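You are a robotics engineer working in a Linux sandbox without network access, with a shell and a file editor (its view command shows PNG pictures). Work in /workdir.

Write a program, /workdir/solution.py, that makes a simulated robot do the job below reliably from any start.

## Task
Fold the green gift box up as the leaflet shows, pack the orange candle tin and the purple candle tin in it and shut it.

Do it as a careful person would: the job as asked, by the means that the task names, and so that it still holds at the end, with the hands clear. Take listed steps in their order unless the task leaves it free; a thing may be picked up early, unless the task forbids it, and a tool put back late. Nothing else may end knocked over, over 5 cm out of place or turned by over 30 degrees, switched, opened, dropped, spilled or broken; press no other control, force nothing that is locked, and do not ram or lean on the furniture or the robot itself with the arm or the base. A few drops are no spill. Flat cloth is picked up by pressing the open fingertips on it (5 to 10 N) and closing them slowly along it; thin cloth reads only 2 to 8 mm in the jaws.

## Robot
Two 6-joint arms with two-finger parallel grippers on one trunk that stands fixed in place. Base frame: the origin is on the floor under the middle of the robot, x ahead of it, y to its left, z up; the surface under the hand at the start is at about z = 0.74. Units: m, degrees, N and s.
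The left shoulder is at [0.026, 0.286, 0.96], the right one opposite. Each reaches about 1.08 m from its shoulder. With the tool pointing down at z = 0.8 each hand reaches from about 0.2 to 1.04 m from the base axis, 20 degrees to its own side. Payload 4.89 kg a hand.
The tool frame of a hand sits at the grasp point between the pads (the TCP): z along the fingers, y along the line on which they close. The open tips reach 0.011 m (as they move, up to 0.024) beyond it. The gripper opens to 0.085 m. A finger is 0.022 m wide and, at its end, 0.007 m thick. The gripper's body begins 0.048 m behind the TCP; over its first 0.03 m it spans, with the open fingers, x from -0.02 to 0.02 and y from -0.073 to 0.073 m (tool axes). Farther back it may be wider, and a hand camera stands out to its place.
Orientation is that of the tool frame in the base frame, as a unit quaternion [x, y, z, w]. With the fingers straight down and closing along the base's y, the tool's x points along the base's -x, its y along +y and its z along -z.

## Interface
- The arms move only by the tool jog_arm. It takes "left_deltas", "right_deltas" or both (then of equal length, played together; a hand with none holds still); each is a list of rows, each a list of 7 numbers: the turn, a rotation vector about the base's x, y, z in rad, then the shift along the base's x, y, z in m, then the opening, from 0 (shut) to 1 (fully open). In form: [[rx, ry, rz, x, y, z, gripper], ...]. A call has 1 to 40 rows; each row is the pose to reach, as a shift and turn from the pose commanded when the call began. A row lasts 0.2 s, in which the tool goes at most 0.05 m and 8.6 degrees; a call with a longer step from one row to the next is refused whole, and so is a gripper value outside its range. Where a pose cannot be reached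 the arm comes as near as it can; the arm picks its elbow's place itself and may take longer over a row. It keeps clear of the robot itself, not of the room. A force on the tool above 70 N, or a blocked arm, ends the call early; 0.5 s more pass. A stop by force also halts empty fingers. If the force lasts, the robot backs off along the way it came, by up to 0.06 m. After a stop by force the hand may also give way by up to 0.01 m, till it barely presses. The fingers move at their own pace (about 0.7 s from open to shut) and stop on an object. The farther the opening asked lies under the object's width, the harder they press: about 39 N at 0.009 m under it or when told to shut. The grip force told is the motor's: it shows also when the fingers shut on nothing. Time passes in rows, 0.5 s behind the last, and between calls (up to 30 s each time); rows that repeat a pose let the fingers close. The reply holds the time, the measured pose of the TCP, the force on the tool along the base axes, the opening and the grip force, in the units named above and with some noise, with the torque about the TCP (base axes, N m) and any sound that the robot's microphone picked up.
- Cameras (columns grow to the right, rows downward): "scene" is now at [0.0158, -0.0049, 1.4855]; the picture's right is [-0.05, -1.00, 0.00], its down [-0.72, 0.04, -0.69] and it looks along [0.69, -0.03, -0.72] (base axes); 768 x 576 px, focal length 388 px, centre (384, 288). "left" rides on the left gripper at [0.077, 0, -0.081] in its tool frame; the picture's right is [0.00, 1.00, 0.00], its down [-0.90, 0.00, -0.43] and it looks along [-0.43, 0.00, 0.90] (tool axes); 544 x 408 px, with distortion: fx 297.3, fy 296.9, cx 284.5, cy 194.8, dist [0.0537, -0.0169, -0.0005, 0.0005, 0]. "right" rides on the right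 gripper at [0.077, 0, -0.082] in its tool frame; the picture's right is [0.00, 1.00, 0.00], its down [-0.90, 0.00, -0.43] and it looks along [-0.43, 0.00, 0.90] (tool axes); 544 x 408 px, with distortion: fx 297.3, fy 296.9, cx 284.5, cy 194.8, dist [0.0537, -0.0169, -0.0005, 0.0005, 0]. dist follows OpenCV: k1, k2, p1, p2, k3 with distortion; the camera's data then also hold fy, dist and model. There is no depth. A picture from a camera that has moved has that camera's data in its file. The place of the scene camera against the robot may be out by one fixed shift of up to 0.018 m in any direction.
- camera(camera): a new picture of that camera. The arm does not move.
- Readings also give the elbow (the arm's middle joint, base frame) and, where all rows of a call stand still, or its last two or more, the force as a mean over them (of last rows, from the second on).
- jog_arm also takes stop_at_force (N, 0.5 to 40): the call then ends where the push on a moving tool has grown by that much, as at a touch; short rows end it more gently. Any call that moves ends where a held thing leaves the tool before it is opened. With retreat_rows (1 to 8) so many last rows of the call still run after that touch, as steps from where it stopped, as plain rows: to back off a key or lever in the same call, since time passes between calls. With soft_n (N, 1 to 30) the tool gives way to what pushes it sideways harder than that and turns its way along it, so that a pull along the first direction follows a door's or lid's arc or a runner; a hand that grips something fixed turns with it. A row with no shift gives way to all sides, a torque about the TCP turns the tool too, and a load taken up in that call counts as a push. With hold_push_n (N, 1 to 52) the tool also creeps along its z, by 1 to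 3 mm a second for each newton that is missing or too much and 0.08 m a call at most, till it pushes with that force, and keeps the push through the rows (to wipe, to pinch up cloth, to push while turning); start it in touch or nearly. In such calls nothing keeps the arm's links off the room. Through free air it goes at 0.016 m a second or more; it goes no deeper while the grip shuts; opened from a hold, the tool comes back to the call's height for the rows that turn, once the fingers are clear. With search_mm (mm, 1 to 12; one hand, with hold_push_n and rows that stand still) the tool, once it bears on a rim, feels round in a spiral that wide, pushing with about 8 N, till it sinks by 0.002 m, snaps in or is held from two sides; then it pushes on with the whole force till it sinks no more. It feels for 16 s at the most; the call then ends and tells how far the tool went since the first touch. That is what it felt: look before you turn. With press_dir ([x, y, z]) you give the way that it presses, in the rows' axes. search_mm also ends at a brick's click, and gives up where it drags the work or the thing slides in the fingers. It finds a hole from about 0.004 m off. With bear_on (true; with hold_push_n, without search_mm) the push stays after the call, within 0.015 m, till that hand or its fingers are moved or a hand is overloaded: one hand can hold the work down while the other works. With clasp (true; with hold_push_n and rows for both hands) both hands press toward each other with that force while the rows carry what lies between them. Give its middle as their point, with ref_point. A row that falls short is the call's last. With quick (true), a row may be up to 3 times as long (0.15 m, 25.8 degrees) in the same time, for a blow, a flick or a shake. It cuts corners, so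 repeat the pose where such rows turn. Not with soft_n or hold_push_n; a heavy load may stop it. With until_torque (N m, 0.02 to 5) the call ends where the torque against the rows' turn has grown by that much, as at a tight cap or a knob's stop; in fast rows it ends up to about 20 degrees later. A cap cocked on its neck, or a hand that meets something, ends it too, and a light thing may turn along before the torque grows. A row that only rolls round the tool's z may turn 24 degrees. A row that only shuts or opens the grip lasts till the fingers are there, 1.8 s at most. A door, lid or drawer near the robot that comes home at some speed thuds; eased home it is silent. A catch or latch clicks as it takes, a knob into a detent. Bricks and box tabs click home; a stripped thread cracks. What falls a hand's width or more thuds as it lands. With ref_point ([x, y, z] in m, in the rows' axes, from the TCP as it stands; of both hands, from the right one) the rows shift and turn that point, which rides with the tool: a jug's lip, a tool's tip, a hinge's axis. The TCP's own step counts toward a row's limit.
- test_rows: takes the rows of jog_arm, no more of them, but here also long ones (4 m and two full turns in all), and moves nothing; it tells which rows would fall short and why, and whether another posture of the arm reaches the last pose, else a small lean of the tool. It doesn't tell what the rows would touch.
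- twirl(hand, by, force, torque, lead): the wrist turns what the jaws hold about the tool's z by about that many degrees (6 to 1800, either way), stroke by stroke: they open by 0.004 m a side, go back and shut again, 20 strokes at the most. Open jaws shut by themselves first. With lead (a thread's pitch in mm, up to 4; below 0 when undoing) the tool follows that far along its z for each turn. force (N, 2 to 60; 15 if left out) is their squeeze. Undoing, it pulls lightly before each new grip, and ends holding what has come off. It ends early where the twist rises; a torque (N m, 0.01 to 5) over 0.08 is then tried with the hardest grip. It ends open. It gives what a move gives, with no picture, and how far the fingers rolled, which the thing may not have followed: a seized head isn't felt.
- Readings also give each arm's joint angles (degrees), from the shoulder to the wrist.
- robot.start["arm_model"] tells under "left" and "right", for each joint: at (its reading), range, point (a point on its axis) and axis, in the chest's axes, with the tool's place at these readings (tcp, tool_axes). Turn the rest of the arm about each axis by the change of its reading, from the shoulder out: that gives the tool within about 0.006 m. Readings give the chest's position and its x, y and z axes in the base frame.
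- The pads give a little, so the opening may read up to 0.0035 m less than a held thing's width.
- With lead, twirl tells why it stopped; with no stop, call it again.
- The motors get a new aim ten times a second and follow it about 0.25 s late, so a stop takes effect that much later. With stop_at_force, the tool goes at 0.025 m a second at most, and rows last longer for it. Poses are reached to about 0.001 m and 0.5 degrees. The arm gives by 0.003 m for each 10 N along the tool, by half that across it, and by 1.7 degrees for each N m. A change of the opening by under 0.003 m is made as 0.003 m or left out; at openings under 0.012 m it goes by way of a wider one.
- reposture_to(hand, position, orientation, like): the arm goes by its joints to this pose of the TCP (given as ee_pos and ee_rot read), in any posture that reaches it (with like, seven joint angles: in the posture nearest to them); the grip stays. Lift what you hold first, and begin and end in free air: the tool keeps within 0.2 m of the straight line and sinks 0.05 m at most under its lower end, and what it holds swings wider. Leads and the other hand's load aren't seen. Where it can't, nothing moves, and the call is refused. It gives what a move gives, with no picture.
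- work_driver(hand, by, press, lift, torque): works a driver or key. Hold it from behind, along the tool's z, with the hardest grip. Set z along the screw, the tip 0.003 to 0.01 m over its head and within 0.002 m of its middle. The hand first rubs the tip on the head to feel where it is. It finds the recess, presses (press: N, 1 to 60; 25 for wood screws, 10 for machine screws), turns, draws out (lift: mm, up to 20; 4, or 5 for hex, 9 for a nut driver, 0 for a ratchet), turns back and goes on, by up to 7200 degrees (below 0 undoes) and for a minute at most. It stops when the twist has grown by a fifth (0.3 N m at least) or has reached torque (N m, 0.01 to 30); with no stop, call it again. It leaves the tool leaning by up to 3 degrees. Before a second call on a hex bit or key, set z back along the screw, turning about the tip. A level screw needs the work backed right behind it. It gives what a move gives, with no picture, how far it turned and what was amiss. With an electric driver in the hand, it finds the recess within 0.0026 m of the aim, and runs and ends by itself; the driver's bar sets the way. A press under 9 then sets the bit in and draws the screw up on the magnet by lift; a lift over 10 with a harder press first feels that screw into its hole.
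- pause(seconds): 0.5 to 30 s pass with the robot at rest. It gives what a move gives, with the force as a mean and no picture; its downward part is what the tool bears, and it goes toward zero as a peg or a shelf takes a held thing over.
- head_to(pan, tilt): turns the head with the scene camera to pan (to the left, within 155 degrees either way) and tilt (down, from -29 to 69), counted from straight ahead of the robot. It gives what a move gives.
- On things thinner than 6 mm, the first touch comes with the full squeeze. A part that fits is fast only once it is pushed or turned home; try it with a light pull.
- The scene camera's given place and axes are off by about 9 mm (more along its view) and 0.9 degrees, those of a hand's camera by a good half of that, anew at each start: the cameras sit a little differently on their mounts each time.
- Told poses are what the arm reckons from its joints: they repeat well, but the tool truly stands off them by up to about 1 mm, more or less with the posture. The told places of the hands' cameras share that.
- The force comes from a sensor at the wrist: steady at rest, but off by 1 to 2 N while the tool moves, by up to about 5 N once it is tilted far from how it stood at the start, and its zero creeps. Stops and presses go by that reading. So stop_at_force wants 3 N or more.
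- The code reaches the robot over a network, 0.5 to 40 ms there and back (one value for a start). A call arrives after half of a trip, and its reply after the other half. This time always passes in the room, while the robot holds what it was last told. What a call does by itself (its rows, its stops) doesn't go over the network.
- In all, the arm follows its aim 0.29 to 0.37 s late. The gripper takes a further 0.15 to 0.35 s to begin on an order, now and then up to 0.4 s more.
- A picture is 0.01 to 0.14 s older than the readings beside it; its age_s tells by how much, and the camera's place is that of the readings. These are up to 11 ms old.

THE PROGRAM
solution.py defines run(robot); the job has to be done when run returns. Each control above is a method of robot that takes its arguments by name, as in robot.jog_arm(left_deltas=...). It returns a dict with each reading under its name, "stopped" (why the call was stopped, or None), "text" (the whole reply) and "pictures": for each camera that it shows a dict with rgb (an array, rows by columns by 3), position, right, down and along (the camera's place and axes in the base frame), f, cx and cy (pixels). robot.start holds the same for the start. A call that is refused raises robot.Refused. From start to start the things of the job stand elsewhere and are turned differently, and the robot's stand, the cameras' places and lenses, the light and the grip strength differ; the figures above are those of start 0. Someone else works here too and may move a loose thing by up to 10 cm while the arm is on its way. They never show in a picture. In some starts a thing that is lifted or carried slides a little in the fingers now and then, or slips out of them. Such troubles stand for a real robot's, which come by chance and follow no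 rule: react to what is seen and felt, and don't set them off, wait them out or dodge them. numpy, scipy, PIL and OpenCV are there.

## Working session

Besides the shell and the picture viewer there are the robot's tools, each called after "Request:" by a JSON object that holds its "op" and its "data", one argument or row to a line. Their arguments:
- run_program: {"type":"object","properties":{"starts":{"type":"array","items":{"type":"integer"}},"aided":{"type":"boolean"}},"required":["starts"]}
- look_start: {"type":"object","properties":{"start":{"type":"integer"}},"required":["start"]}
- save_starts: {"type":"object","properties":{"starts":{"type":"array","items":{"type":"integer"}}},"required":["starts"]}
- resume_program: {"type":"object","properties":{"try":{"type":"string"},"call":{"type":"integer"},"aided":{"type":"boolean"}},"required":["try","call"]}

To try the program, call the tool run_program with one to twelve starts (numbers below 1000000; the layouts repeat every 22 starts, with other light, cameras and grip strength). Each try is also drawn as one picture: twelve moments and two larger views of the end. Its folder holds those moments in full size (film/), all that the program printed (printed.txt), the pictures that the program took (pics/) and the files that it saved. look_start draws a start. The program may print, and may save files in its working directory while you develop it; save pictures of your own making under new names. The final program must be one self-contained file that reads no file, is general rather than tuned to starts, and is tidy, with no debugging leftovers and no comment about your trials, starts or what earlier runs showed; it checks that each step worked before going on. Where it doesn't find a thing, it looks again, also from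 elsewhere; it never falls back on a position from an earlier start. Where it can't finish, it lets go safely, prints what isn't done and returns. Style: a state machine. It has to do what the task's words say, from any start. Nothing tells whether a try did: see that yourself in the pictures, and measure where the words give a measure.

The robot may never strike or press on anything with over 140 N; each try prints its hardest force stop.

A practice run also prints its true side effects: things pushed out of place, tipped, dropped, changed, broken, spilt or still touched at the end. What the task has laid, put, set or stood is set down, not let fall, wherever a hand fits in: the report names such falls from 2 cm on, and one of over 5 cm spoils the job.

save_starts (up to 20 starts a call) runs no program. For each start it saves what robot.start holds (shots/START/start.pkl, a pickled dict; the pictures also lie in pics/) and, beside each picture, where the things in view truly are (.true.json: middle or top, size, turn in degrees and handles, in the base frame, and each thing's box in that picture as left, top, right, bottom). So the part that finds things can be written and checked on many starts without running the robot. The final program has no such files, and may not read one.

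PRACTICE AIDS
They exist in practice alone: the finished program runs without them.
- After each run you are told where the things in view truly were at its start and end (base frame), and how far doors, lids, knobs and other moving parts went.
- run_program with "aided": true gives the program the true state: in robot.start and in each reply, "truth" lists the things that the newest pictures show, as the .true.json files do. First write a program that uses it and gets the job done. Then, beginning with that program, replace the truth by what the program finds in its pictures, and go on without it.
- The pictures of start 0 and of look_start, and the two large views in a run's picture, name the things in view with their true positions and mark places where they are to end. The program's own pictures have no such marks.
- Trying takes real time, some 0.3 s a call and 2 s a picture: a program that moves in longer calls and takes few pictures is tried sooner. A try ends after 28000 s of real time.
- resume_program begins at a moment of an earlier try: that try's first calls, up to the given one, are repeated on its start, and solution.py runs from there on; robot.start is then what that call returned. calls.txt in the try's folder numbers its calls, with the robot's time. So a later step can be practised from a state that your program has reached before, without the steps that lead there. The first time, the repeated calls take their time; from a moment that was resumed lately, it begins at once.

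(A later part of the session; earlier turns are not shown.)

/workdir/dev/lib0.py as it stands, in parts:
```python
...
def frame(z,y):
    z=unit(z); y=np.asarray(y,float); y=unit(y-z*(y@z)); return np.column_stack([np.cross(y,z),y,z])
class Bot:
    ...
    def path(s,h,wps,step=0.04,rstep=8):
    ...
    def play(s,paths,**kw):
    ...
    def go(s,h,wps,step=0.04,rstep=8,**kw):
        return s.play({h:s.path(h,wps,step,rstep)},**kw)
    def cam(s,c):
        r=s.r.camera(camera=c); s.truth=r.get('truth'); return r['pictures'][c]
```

View /workdir/pics/m1.png

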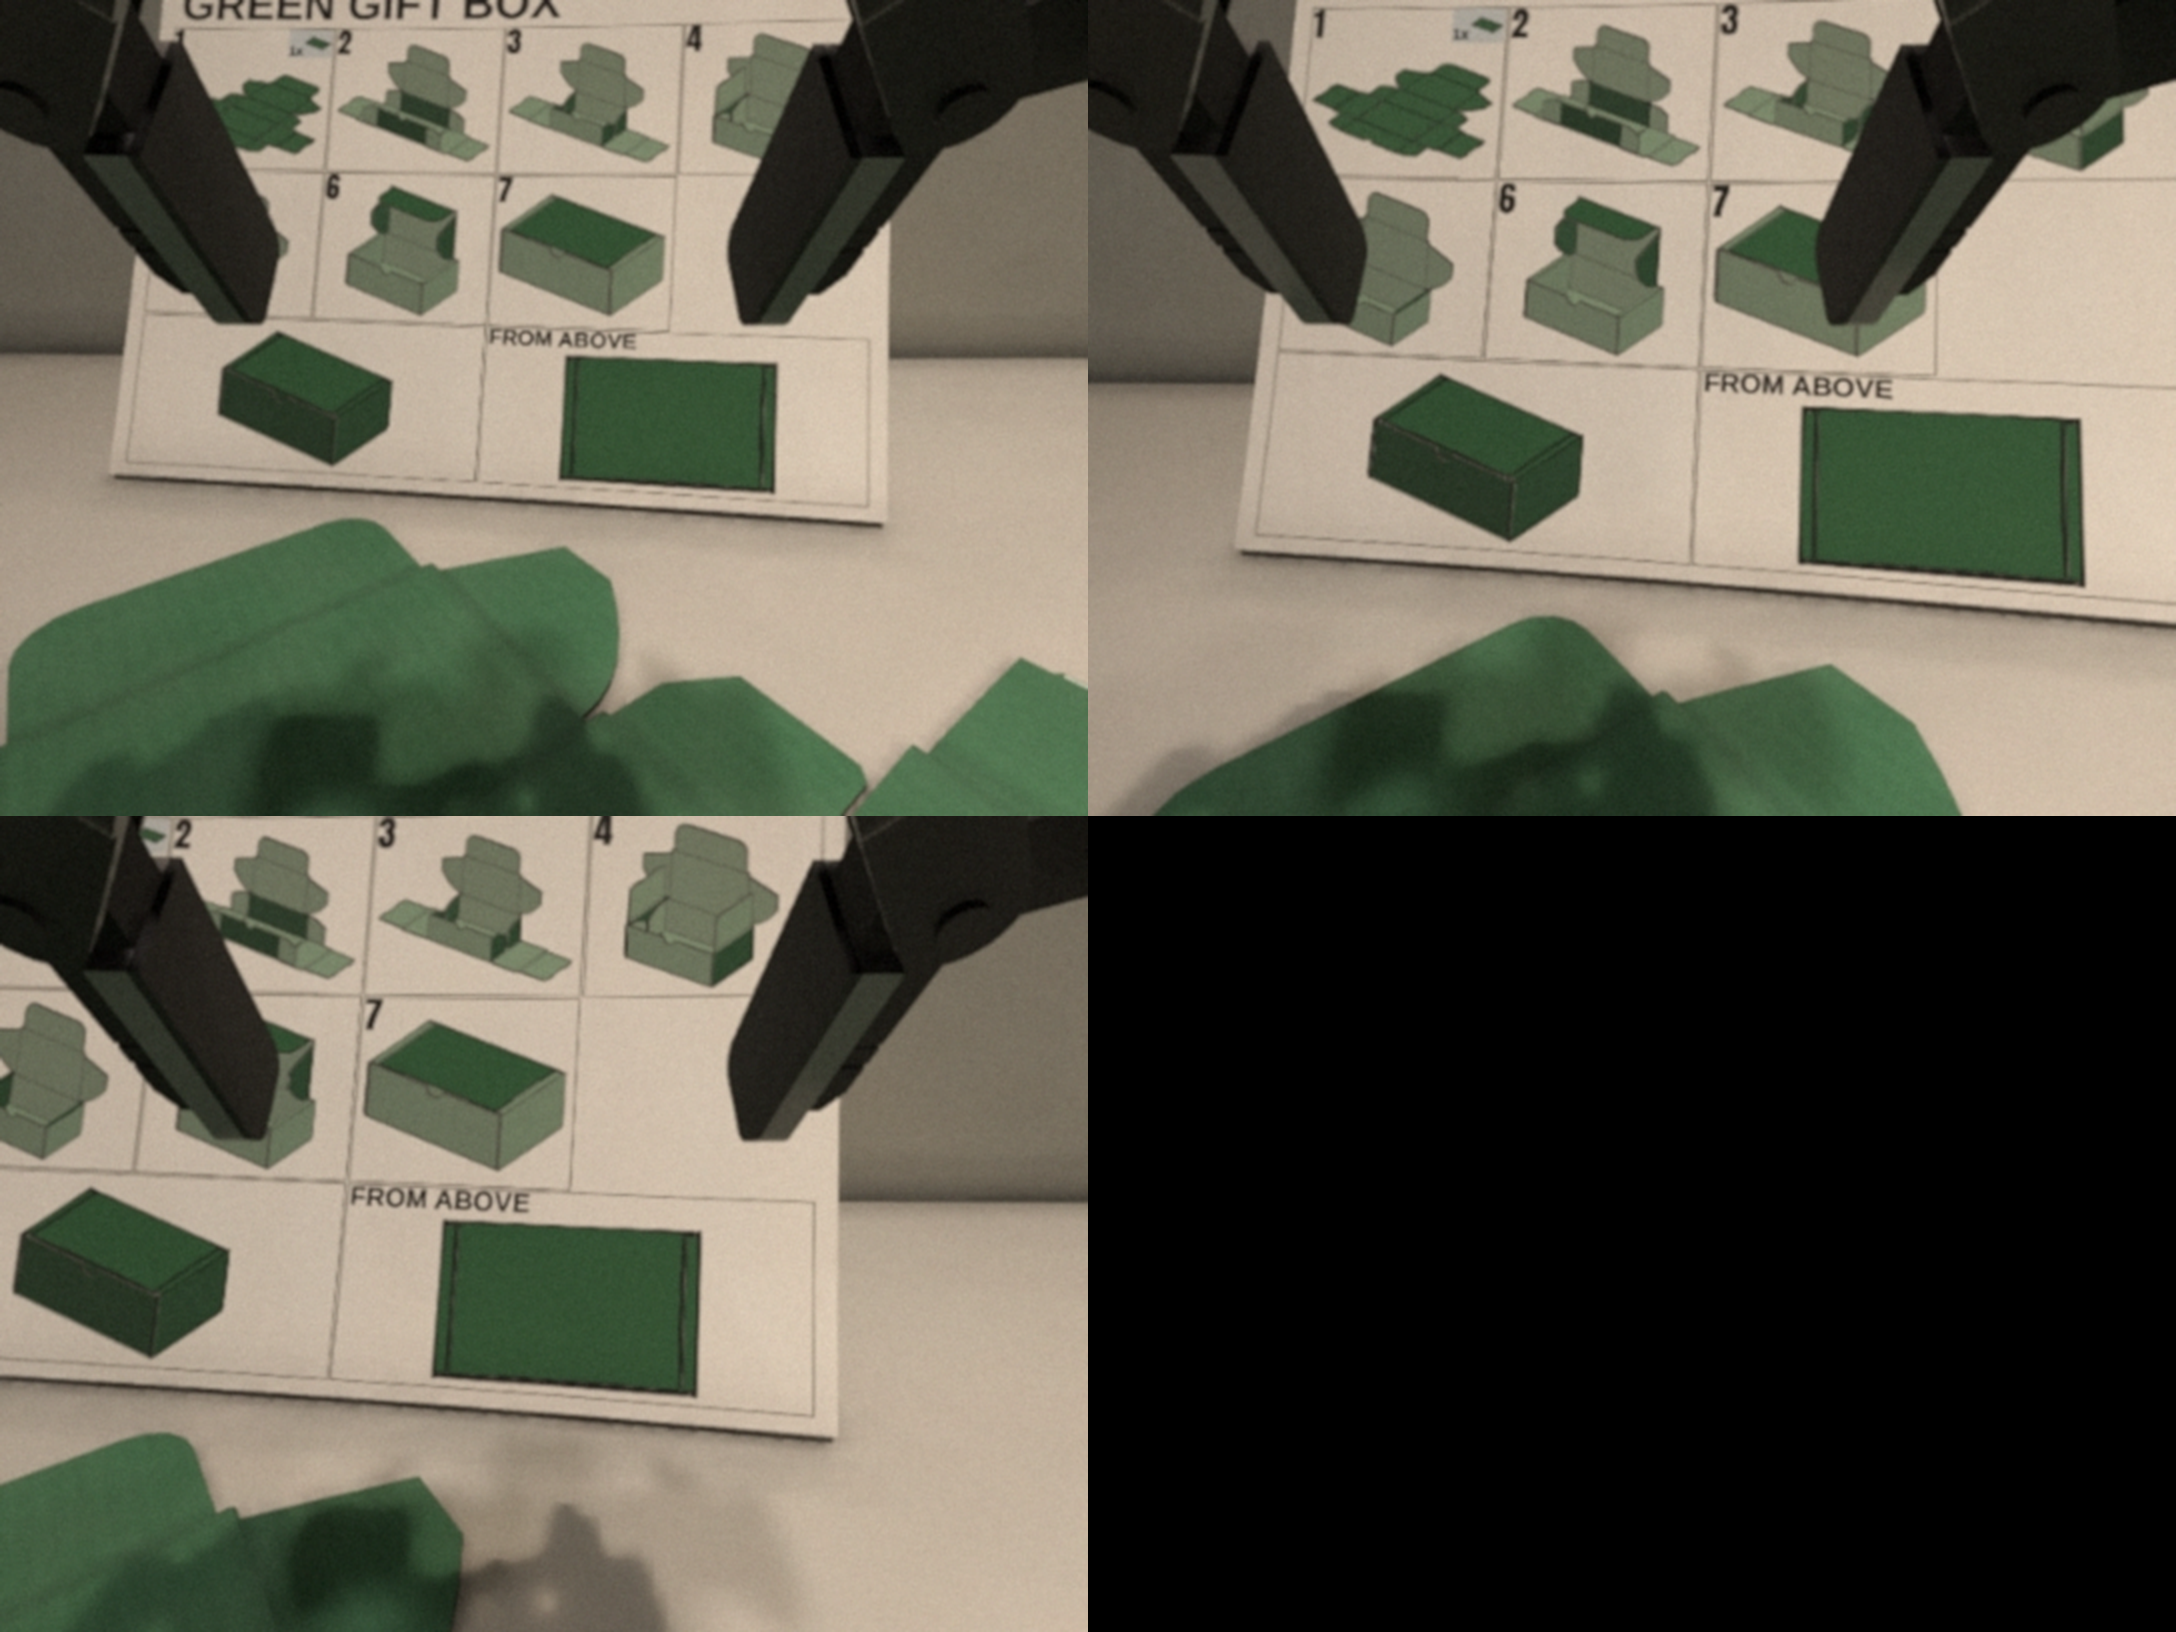

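View /workdir/pics/m2.png

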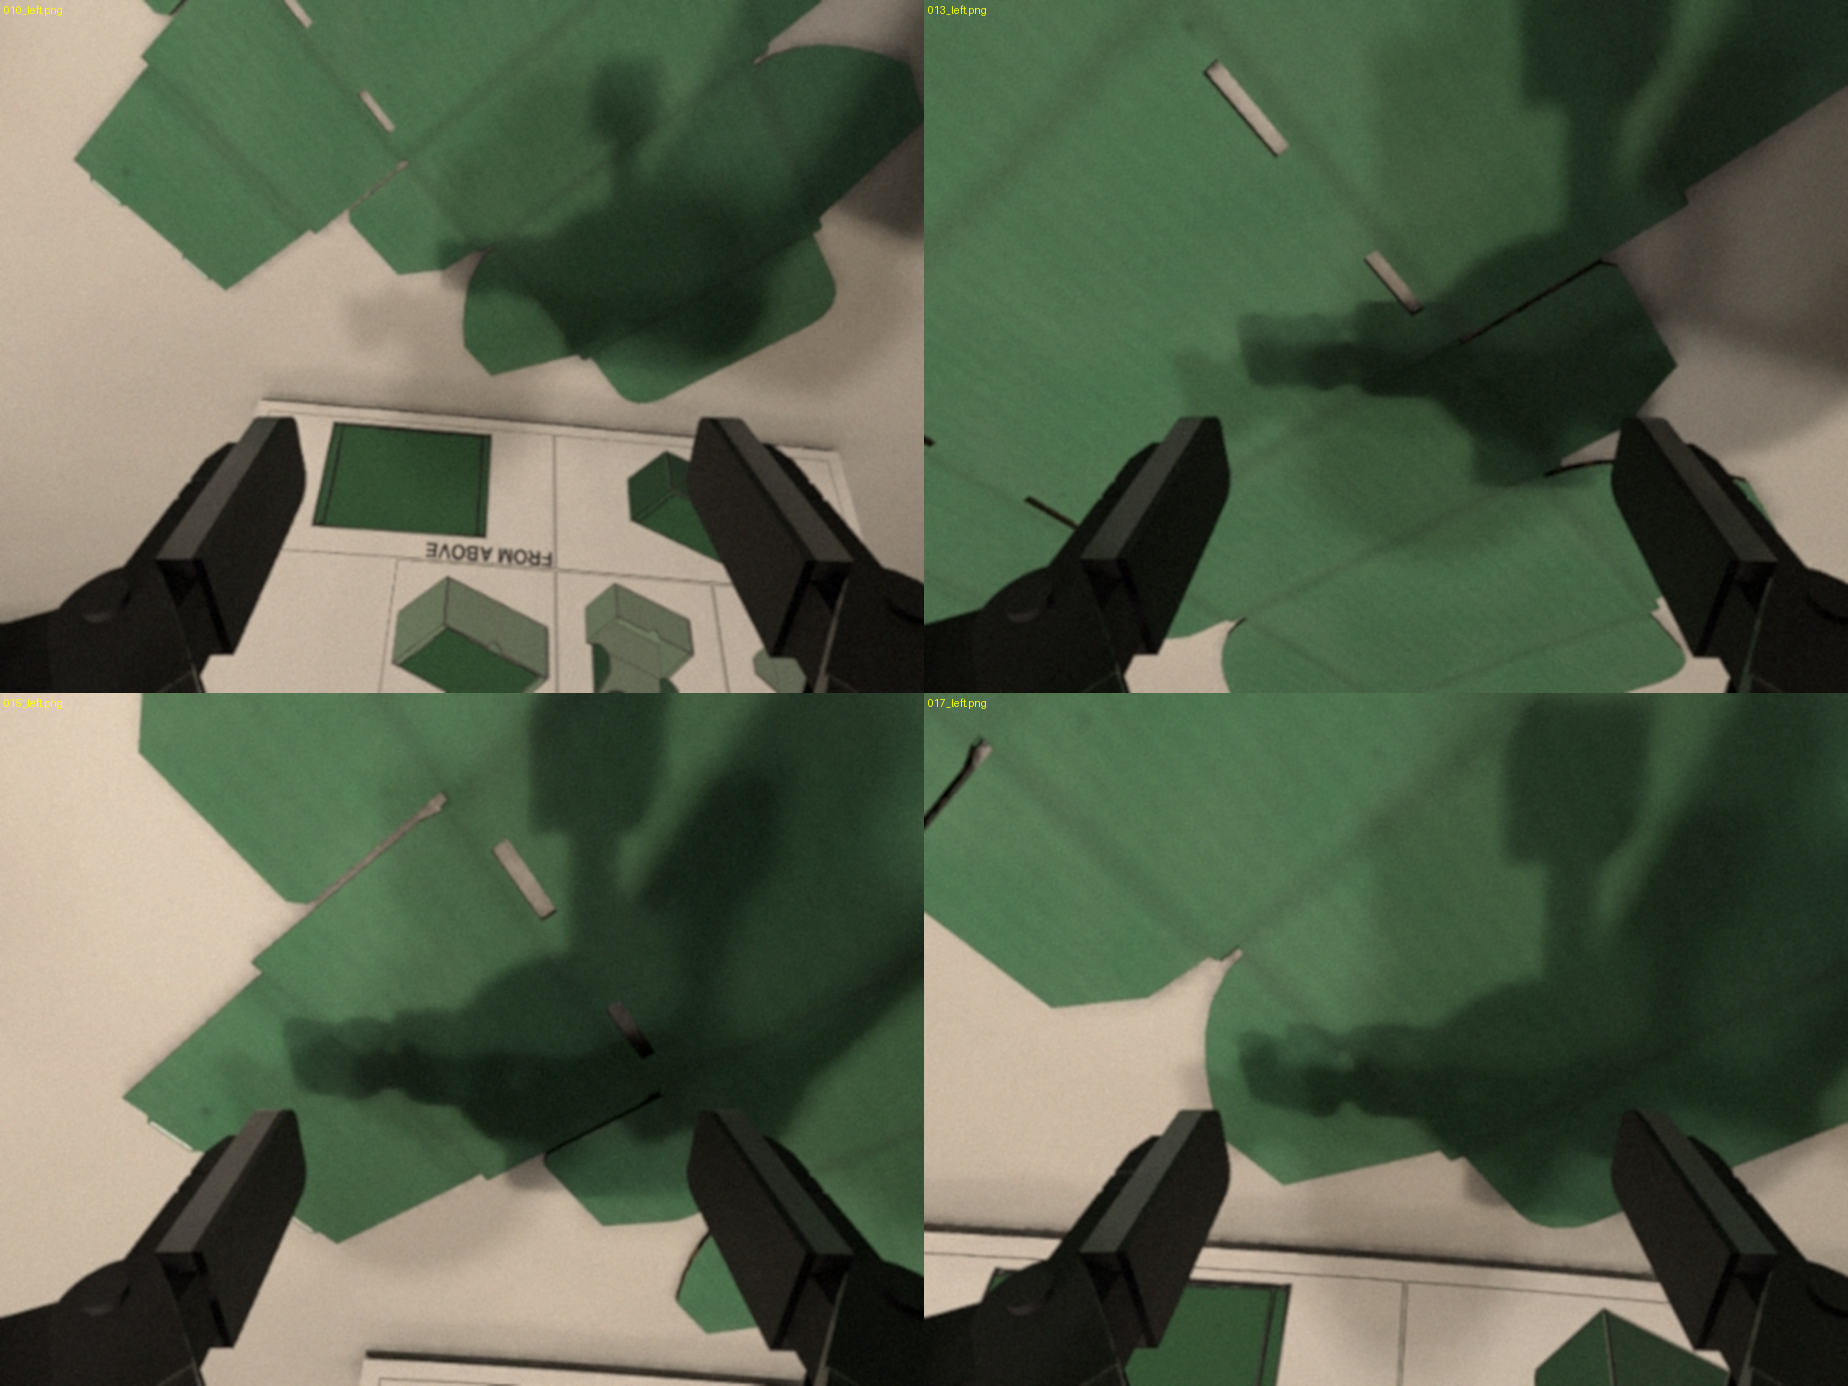

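View /workdir/runs/003_start0/film.png

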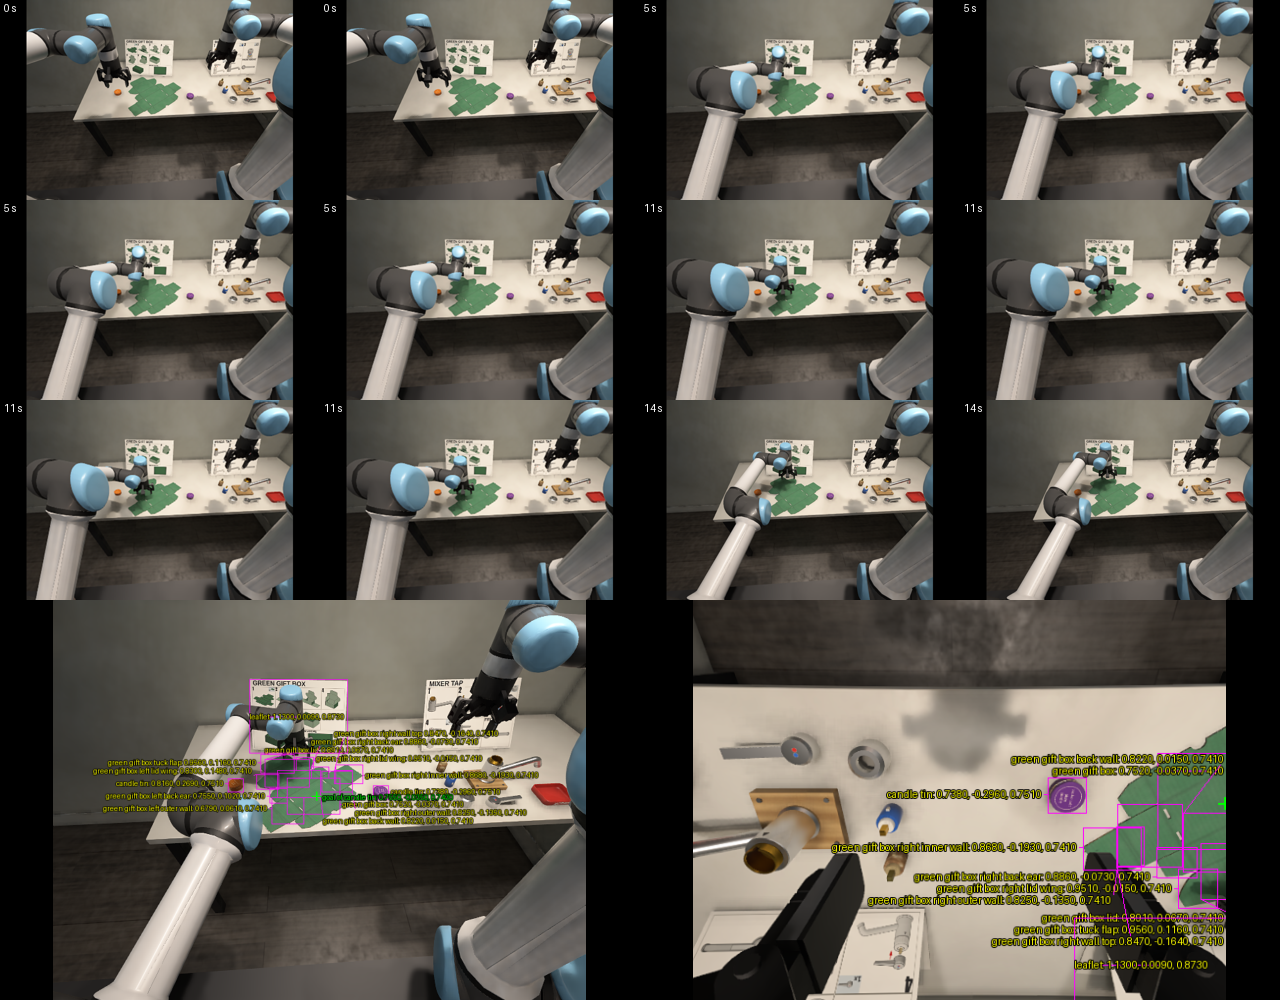

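```bash
cd /workdir; cat >> dev/lib0.py <<'EOF'
def tbox(truth):
    t=[t for t in truth if t['name']=='green gift box'][0]
    a=np.radians(t['yaw']); R=np.array([[np.cos(a),-np.sin(a),0],[np.sin(a),np.cos(a),0],[0,0,1]])
    return np.array([*t['centre'][:2],0.74]),R
def angles(truth):
    if not truth: return ''
    s=' '.join(''.join(w[0] for w in t['name'].split()[3:]).upper()+'=%.0f'%t['now'] for t in sorted(truth,key=lambda t:t['name']) if 'now' in t and 'gift' in t['name'])
    return s+' '+str([(t['centre'],t['yaw'],t['tilt']) for t in truth if t['name']=='green gift box'])
def rep(b,h,tag,c=None,B=None):
    r=b.last; p=np.array(r[h+'_ee_pos']); f=np.array(r[h+'_wrist_force'])
    if c is not None: p=(p-c)@B; f=f@B
    print(tag,h[0],np.round(p*1000,1),'F',np.round(f,1),'w',r[h+'_grip_width'],'|',angles(r.get('truth')))
EOF
cat > dev/e2.py <<'EOF'
def run(robot):
    b=Bot(robot); c,B=tbox(robot.start['truth'])
    W=lambda u,v,z: c+B@np.array([u,v,z])/1000
    O=lambda z,y: B@frame(z,y)
    # left holds
    RL=O([0.5,0,-0.866],[-1,0,0])
    RR=O([0,0,-1],[0,1,0])
    print(RL,RR)
    b.play({'left':b.path('left',[(W(-55,10,150),RL,0),(W(-55,10,35),RL,0)]),'right':b.path('right',[(W(50,-140,150),RR,0),(W(50,-140,35),RR,0)])})
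    print(b.last['text']); print(b.last['pictures'].keys())
    b.go('left',[(W(-55,10,10),RL,0)],step=0.002,stop_at_force=4); rep(b,'left','touch',c,B); print(b.last['text'])
    b.play({'left':[(*b.cmd['left'],0)]*5},hold_push_n=15,bear_on=True); rep(b,'left','hold',c,B); print(b.last['text'])
    b.go('right',[(W(50,-140,10),RR,0)],step=0.002,stop_at_force=3); rep(b,'right','touch',c,B)
    b.last=robot.pause(seconds=0.5); rep(b,'right','rest',c,B); rep(b,'left','rest',c,B)
    b.cam('scene'); b.cam('right')
    p=b.cmd['right'][0]
    for dz in (0.0005,0,-0.0005,-0.001,-0.002,-0.003,0.001):
        b.play({'right':[(p+[0,0,dz],RR,0)]*4}); rep(b,'right','dz %g'%dz,c,B)
EOF
cat dev/lib0.py dev/e2.py > solution.py
```

```text
(no output)
```

Request:
{"op": "run_program", "data": {
  "starts": [10],
  "aided": true
}}

```text
start 10: the program ran to its end; ended at 22 s after 14 calls; force stops 0; side effects: gift box is still touched; picture: runs/004_start10/film.png
truly, at the start (base frame, m): green gift box middle [0.75, -0.037, 0.741], turned -88.0 degrees; candle tin middle [0.921, 0.158, 0.751], turned 178.0 degrees; green gift box inside top [0.754, -0.037, 0.743], turned -88.0 degrees; candle tin middle [0.765, -0.329, 0.751], turned -92.0 degrees; green gift box left inner wall middle [0.744, 0.158, 0.741], turned to 0.0 degrees (shut 90.0, open 0.0); green gift box left front ear middle [0.661, 0.069, 0.741], turned to -0.0 degrees (shut 90.0, open 0.0); green gift box left wall top middle [0.745, 0.121, 0.741], turned to 0.0 degrees (shut 90.0, open 0.0); green gift box left outer wall middle [0.746, 0.085, 0.741], turned to -0.0 degrees (shut 90.0, open 0.0); dome nut middle [0.675, -0.655, 0.758], turned -90.0 degrees; green gift box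 left back ear middle [0.833, 0.074, 0.741], turned to 0.0 degrees (shut 90.0, open 0.0); green gift box front wall middle [0.663, -0.04, 0.741], turned to 0.0 degrees (shut 90.0, open 0.0); green gift box back wall middle [0.838, -0.035, 0.741], turned to -0.0 degrees (shut 90.0, open 0.0); green gift box left lid wing middle [0.92, 0.07, 0.741], turned to 0.0 degrees (shut 90.0, open 0.0); new cartridge middle [0.773, -0.635, 0.774], turned -90.0 degrees
truly, at the end (base frame, m): green gift box middle [0.751, -0.04, 0.741], turned -88.0 degrees; candle tin middle [0.921, 0.158, 0.751], turned 178.0 degrees; green gift box inside top [0.755, -0.04, 0.743], turned -88.0 degrees; candle tin middle [0.765, -0.329, 0.751], turned -92.0 degrees; green gift box left outer wall middle [0.747, 0.082, 0.742], turned to 0.0 degrees (shut 90.0, open 0.0); green gift box front wall middle [0.664, -0.043, 0.742], turned to 0.0 degrees (shut 90.0, open 0.0); green gift box right front ear middle [0.669, -0.152, 0.742], turned to 0.0 degrees (shut 90.0, open 0.0); green gift box left back ear middle [0.834, 0.071, 0.742], turned to 0.0 degrees (shut 90.0, open 0.0); green gift box back wall middle [0.839, -0.037, 0.742], turned to 0.0 degrees (shut 90.0, open 0.0); green gift box left wall top middle [0.746, 0.119, 0.742], turned to -0.0 degrees (shut 90.0, open 0.0); green gift box left front ear middle [0.662, 0.066, 0.742], turned to 0.0 degrees (shut 90.0, open 0.0); green gift box left inner wall middle [0.745, 0.155, 0.742], turned to -0.0 degrees (shut 90.0, open 0.0); green gift box right outer wall middle [0.755, -0.162, 0.741], turned to -0.0 degrees (shut 90.0, open 0.0); green gift box left lid wing middle [0.921, 0.067, 0.742], turned to 0.0 degrees (shut 90.0, open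 0.0); green gift box lid middle [0.925, -0.035, 0.742], turned to -0.0 degrees (shut 90.0, open 0.0); green gift box right wall top middle [0.756, -0.199, 0.741], turned to -0.0 degrees (shut 90.0, open 0.0)
truly, parts that move: green gift box left inner wall turns from 90 (shut) to 0 (open) degrees: 0 at the start, 0 to 0 on the way, -0 at the end; green gift box left front ear turns from 90 (shut) to 0 (open) degrees: -0 at the start, -0 to -0 on the way, 0 at the end; green gift box left wall top turns from 90 (shut) to 0 (open) degrees: 0 at the start, 0 to 0 on the way, -0 at the end; green gift box left outer wall turns from 90 (shut) to 0 (open) degrees: -0 at the start, -0 to -0 on the way, 0 at the end; green gift box left back ear turns from 90 (shut) to 0 (open) degrees: 0 at the start, 0 to 0 on the way, 0 at the end; green gift box front wall turns from 90 (shut) to 0 (open) degrees: 0 at the start, 0 to 0 on the way, 0 at the end; green gift box back wall turns from 90 (shut) to 0 (open) degrees: -0 at the start, -0 to -0 on the way, 0 at the end; green gift box left lid wing turns from 90 (shut) to 0 (open) degrees: 0 at the start, 0 to 0 on the way, 0 at the end

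left_joint angles: [11.9, 53.3, 0.0, 77.2, 138.6, 61.0, 15.8]
left_elbow: [0.3919, 0.343, 1.214]
right_ee_pos: [0.6116, -0.0919, 0.7752]
right_ee_rot: [0.695, 0.719, 0.001, -0.001]
right_wrist_force: [-0.5, 0.6, 0.4]
right_mean force: [-0.43, 0.64, 0.42]
right_ft_torque: [-0.09, -0.08, 0.01]
right_grip_width: 0.0
right_gripper_force: 31.8
right_joint angles: [18.6, 37.0, 0.0, 99.1, 136.1, 89.8, 106.6]
right_elbow: [0.2999, -0.332, 1.2988]
left joints allow a turn about the tool's z of: [190.0, -160.0]
chest position: [-0.0002, 0.0001, 0.96]
chest axes: [[1.0, 0.0, 0.0004], [0.0, 1.0, -0.0001], [-0.0004, 0.0001, 1.0]]
head pan, tilt: [-11.3, 48.8]
STOPPED stopped in row 8 (right hand): the force on the tool changed by as much as was asked; the commanded pose now lies on the row's line, as far along as the tool got
touch r [  49.6 -140.8   24. ] F [ 0.6 -0.4  0.3] w 0.0 | BW=0 FW=0 LBE=0 LFE=0 LIW=-0 LLW=0 LOW=0 LWT=-0 L=-0 RFE=0 ROW=0 RWT=-0 [([0.751, -0.04, 0.741], -88.0, 0)]
rest r [  49.7 -140.7   24.1] F [ 0.7 -0.6  0.5] w 0.0 | BW=0 FW=0 LBE=0 LFE=0 LIW=-0 LLW=0 LOW=0 LWT=-0 L=-0 RFE=0 ROW=0 RWT=-0 [([0.751, -0.04, 0.741], -88.0, 0)]
rest l [-52.6  11.   24.3] F [-3.8 -1.  15.8] w 0.0 | BW=0 FW=0 LBE=0 LFE=0 LIW=-0 LLW=0 LOW=0 LWT=-0 L=-0 RFE=0 ROW=0 RWT=-0 [([0.751, -0.04, 0.741], -88.0, 0)]
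dz 0.0005 r [  49.9 -139.9   24.2] F [ 0.2 -0.8  0.3] w 0.0 | BW=0 FW=0 LBE=0 LFE=0 LIW=-0 LLW=0 LOW=0 LWT=-0 L=-0 RFE=0 ROW=0 RWT=-0 [([0.751, -0.04, 0.741], -88.0, 0)]
dz 0 r [  49.9 -140.    23.7] F [ 0.6 -0.1  1.1] w 0.0 | BW=0 FW=0 LBE=0 LFE=0 LIW=-0 LLW=0 LOW=0 LWT=-0 L=-0 RFE=0 ROW=0 RWT=-0 [([0.751, -0.04, 0.741], -88.0, 0)]
dz -0.0005 r [  49.8 -140.1   23.7] F [0.3 0.2 0.8] w 0.0 | BW=0 FW=0 LBE=0 LFE=0 LIW=-0 LLW=0 LOW=0 LWT=-0 L=-0 RFE=0 ROW=-0 RWT=-0 [([0.751, -0.04, 0.741], -88.0, 0)]
dz -0.001 r [  49.8 -140.1   23.7] F [0.5 1.  2.3] w 0.0 | BW=0 FW=0 LBE=0 LFE=0 LIW=-0 LLW=0 LOW=0 LWT=-0 L=-0 RFE=0 ROW=-0 RWT=-0 [([0.751, -0.04, 0.741], -88.0, 0)]
dz -0.002 r [  49.8 -140.1   23.7] F [0.8 0.4 4.9] w 0.0 | BW=0 FW=0 LBE=0 LFE=0 LIW=-0 LLW=0 LOW=0 LWT=-0 L=-0 RFE=0 ROW=-0 RWT=-0 [([0.751, -0.04, 0.741], -88.0, 0)]
dz -0.003 r [  49.8 -140.1   23.7] F [ 1.2 -0.6  7. ] w 0.0 | BW=0 FW=0 LBE=0 LFE=0 LIW=-0 LLW=0 LOW=0 LWT=-0 L=-0 RFE=0 ROW=-0 RWT=-0 [([0.751, -0.04, 0.741], -88.0, 0)]
dz 0.001 r [  49.7 -140.4   25. ] F [-0.  -0.8 -0.3] w 0.0 | BW=0 FW=0 LBE=0 LFE=0 LIW=-0 LLW=0 LOW=0 LWT=-0 L=-0 RFE=0 ROW=-0 RWT=-0 [([0.751, -0.04, 0.741], -88.0, 0)]
```

```bash
cd /workdir; grep -v -E "^(chest|head|right_elbow|left_elbow)" runs/004_start10/printed.txt | cut -c1-330 | head -75; ls runs/004_start10/pics; python3 - <<'EOF'
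from PIL import Image
import glob
a=Image.open(sorted(glob.glob('runs/004_start10/pics/*scene.png'))[-1]).crop((150,100,550,400)).resize((1200,900),Image.LANCZOS)
b=Image.open(sorted(glob.glob('runs/004_start10/pics/*right.png'))[-1]).resize((1088,816),Image.LANCZOS)
W=Image.new('RGB',(2288,900)); W.paste(a,(0,0)); W.paste(b,(1200,0)); W.save('pics/m1.png')
EOF
```

```text
[[-0.9994 -0.0302  0.0175]
 [-0.0349  0.8655 -0.4997]
 [ 0.     -0.5    -0.866 ]] [[-0.0349  0.9994  0.    ]
 [ 0.9994  0.0349  0.    ]
 [ 0.      0.     -1.    ]]
time_s: 4.4
left_ee_pos: [0.758, 0.0187, 0.7747]
left_ee_rot: [-0.016, 0.966, -0.258, 0.004]
left_wrist_force: [-0.4, -1.8, -0.2]
left_ft_torque: [0.18, -0.11, 0.01]
left_grip_width: 0.0
left_gripper_force: 31.2
left_joint angles: [11.7, 52.1, 0.0, 77.5, 137.3, 61.0, 15.6]
right_ee_pos: [0.612, -0.092, 0.7749]
right_ee_rot: [0.695, 0.719, 0.001, -0.001]
right_wrist_force: [-0.4, 0.5, 0.3]
right_ft_torque: [-0.08, -0.06, 0.01]
right_grip_width: 0.0
right_gripper_force: 32.1
right_joint angles: [18.6, 37.0, 0.0, 99.1, 136.1, 89.8, 106.6]
left joints allow a turn about the tool's z of: [190.0, -160.0]
right joints allow a turn about the tool's z of: [60.0, -280.0]
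dict_keys([])
STOPPED stopped in row 8 (left hand): the force on the tool changed by as much as was asked; the commanded pose now lies on the row's line, as far along as the tool got
touch l [-55.3  10.   25.6] F [ 2.3 -0.1  1.1] w 0.0 | BW=-0 FW=0 LBE=0 LFE=0 LIW=-0 LLW=0 LOW=0 LWT=-0 L=-0 RFE=0 ROW=0 RWT=-0 [([0.75, -0.037, 0.741], -88.0, 0)]
time_s: 6.5
left_ee_pos: [0.7581, 0.0186, 0.7656]
left_ee_rot: [-0.016, 0.966, -0.258, 0.004]
left_wrist_force: [0.0, -2.3, 1.1]
left_ft_torque: [0.29, -0.01, -0.01]
left_grip_width: 0.0
left_gripper_force: 30.8
left_joint angles: [11.7, 52.9, 0.0, 77.4, 138.1, 61.0, 15.6]
right_ee_pos: [0.6119, -0.092, 0.775]
right_ee_rot: [0.695, 0.719, 0.001, -0.001]
right_wrist_force: [-0.3, 0.8, 0.4]
right_ft_torque: [-0.14, -0.05, 0.0]
right_grip_width: 0.0
right_gripper_force: 31.4
right_joint angles: [18.6, 37.0, 0.0, 99.1, 136.1, 89.8, 106.6]
left joints allow a turn about the tool's z of: [190.0, -160.0]
stopped in row 8 (left hand): the force on the tool changed by as much as was asked; the commanded pose now lies on the row's line, as far along as the tool got
hold l [-52.6  11.   24.3] F [-4.  -0.7 16. ] w 0.0 | BW=0 FW=0 LBE=0 LFE=0 LIW=-0 LLW=0 LOW=0 LWT=-0 L=-0 RBE=0 RFE=0 ROW=0 [([0.751, -0.04, 0.741], -88.0, 0)]
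time_s: 8.2
left_ee_pos: [0.7592, 0.016, 0.7643]
left_ee_rot: [-0.015, 0.966, -0.259, 0.007]
left_wrist_force: [-0.8, 4.0, 16.0]
left_mean force: [-1.64, 2.63, 12.49]
left_still pressing with: 15
left_ft_torque: [0.27, -0.06, 0.01]
left_grip_width: 0.0
left_gripper_force: 31.4
left_joint angles: [11.9, 53.3, 0.0, 77.2, 138.6, 61.0, 15.8]
right_ee_pos: [0.6116, -0.0919, 0.7752]
right_ee_rot: [0.695, 0.719, 0.001, -0.001]
right_wrist_force: [-0.5, 0.6, 0.4]
right_mean force: [-0.43, 0.64, 0.42]
right_ft_torque: [-0.09, -0.08, 0.01]
right_grip_width: 0.0
right_gripper_force: 31.8
right_joint angles: [18.6, 37.0, 0.0, 99.1, 136.1, 89.8, 106.6]
left joints allow a turn about the tool's z of: [190.0, -160.0]
STOPPED stopped in row 8 (right hand): the force on the tool changed by as much as was asked; the commanded pose now lies on the row's line, as far along as the tool got
touch r [  49.6 -140.8   24. ] F [ 0.6 -0.4  0.3] w 0.0 | BW=0 FW=0 LBE=0 LFE=0 LIW=-0 LLW=0 LOW=0 LWT=-0 L=-0 RFE=0 ROW=0 RWT=-0 [([0.751, -0.04, 0.741], -88.0, 0)]
rest r [  49.7 -140.7   24.1] F [ 0.7 -0.6  0.5] w 0.0 | BW=0 FW=0 LBE=0 LFE=0 LIW=-0 LLW=0 LOW=0 LWT=-0 L=-0 RFE=0 ROW=0 RWT=-0 [([0.751, -0.04, 0.741], -88.0, 0)]
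rest l [-52.6  11.   24.3] F [-3.8 -1.  15.8] w 0.0 | BW=0 FW=0 LBE=0 LFE=0 LIW=-0 LLW=0 LOW=0 LWT=-0 L=-0 RFE=0 ROW=0 RWT=-0 [([0.751, -0.04, 0.741], -88.0, 0)]
dz 0.0005 r [  49.9 -139.9   24.2] F [ 0.2 -0.8  0.3] w 0.0 | BW=0 FW=0 LBE=0 LFE=0 LIW=-0 LLW=0 LOW=0 LWT=-0 L=-0 RFE=0 ROW=0 RWT=-0 [([0.751, -0.04, 0.741], -88.0, 0)]
dz 0 r [  49.9 -140.    23.7] F [ 0.6 -0.1  1.1] w 0.0 | BW=0 FW=0 LBE=0 LFE=0 LIW=-0 LLW=0 LOW=0 LWT=-0 L=-0 RFE=0 ROW=0 RWT=-0 [([0.751, -0.04, 0.741], -88.0, 0)]
dz -0.0005 r [  49.8 -140.1   23.7] F [0.3 0.2 0.8] w 0.0 | BW=0 FW=0 LBE=0 LFE=0 LIW=-0 LLW=0 LOW=0 LWT=-0 L=-0 RFE=0 ROW=-0 RWT=-0 [([0.751, -0.04, 0.741], -88.0, 0)]
dz -0.001 r [  49.8 -140.1   23.7] F [0.5 1.  2.3] w 0.0 | BW=0 FW=0 LBE=0 LFE=0 LIW=-0 LLW=0 LOW=0 LWT=-0 L=-0 RFE=0 ROW=-0 RWT=-0 [([0.751, -0.04, 0.741], -88.0, 0)]
dz -0.002 r [  49.8 -140.1   23.7] F [0.8 0.4 4.9] w 0.0 | BW=0 FW=0 LBE=0 LFE=0 LIW=-0 LLW=0 LOW=0 LWT=-0 L=-0 RFE=0 ROW=-0 RWT=-0 [([0.751, -0.04, 0.741], -88.0, 0)]
dz -0.003 r [  49.8 -140.1   23.7] F [ 1.2 -0.6  7. ] w 0.0 | BW=0 FW=0 LBE=0 LFE=0 LIW=-0 LLW=0 LOW=0 LWT=-0 L=-0 RFE=0 ROW=-0 RWT=-0 [([0.751, -0.04, 0.741], -88.0, 0)]
dz 0.001 r [  49.7 -140.4   25. ] F [-0.  -0.8 -0.3] w 0.0 | BW=0 FW=0 LBE=0 LFE=0 LIW=-0 LLW=0 LOW=0 LWT=-0 L=-0 RFE=0 ROW=-0 RWT=-0 [([0.751, -0.04, 0.741], -88.0, 0)]
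000_left.json
000_left.png
000_right.json
000_right.png
000_scene.json
000_scene.png
007_scene.json
007_scene.png
008_right.json
008_right.png
```

View /workdir/pics/m1.png

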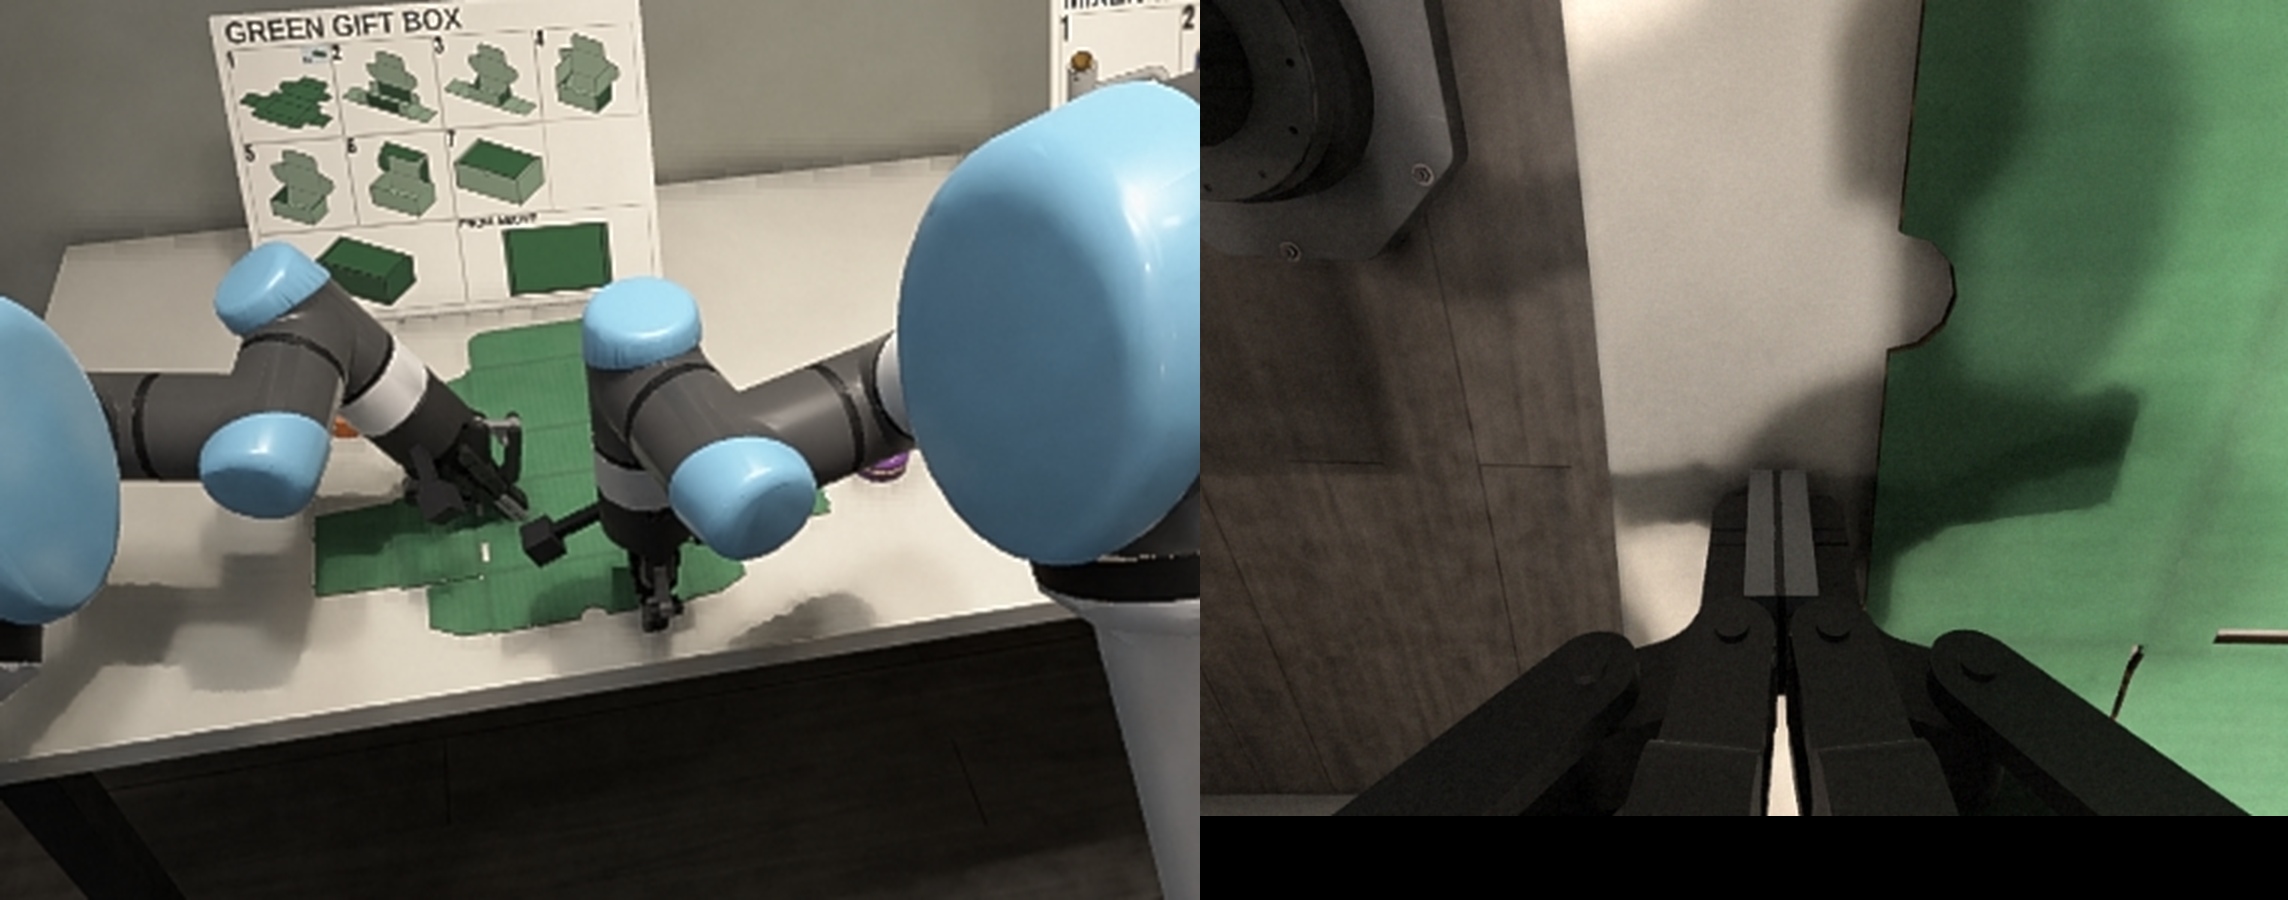

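```bash
cd /workdir; cat > dev/e3.py <<'EOF'
def run(robot):
    b=Bot(robot); c,B=tbox(robot.start['truth'])
    W=lambda u,v,z: c+B@np.array([u,v,z])/1000
    O=lambda z,y: B@frame(z,y)
    RR=O([0,0,-1],[0,1,0])
    b.go('right',[(W(50,-135,24.2),RR,0)])
    b.go('right',[(W(50,-120,24.2),RR,0)],step=0.001,stop_at_force=3); rep(b,'right','edge',c,B)
    v0=((b.cmd['right'][0]-c)@B)[1]*1000
    print('v0',v0)
    for dv in (0.5,1,1.5,2):
        b.play({'right':[(W(50,v0+dv,24.2),RR,0)]*3}); rep(b,'right','push',c,B)
    L=66.5
    for a in (2,4,7,10,15,20,25,30):
        a=np.radians(a)
        b.play({'right':[(W(50,v0+2+L*(1-np.cos(a)),24.2+L*np.sin(a)),RR,0)]*3}); rep(b,'right','arc',c,B)
    b.cam('right')
EOF
cat dev/lib0.py dev/e3.py > solution.py
```

```text
(no output)
```

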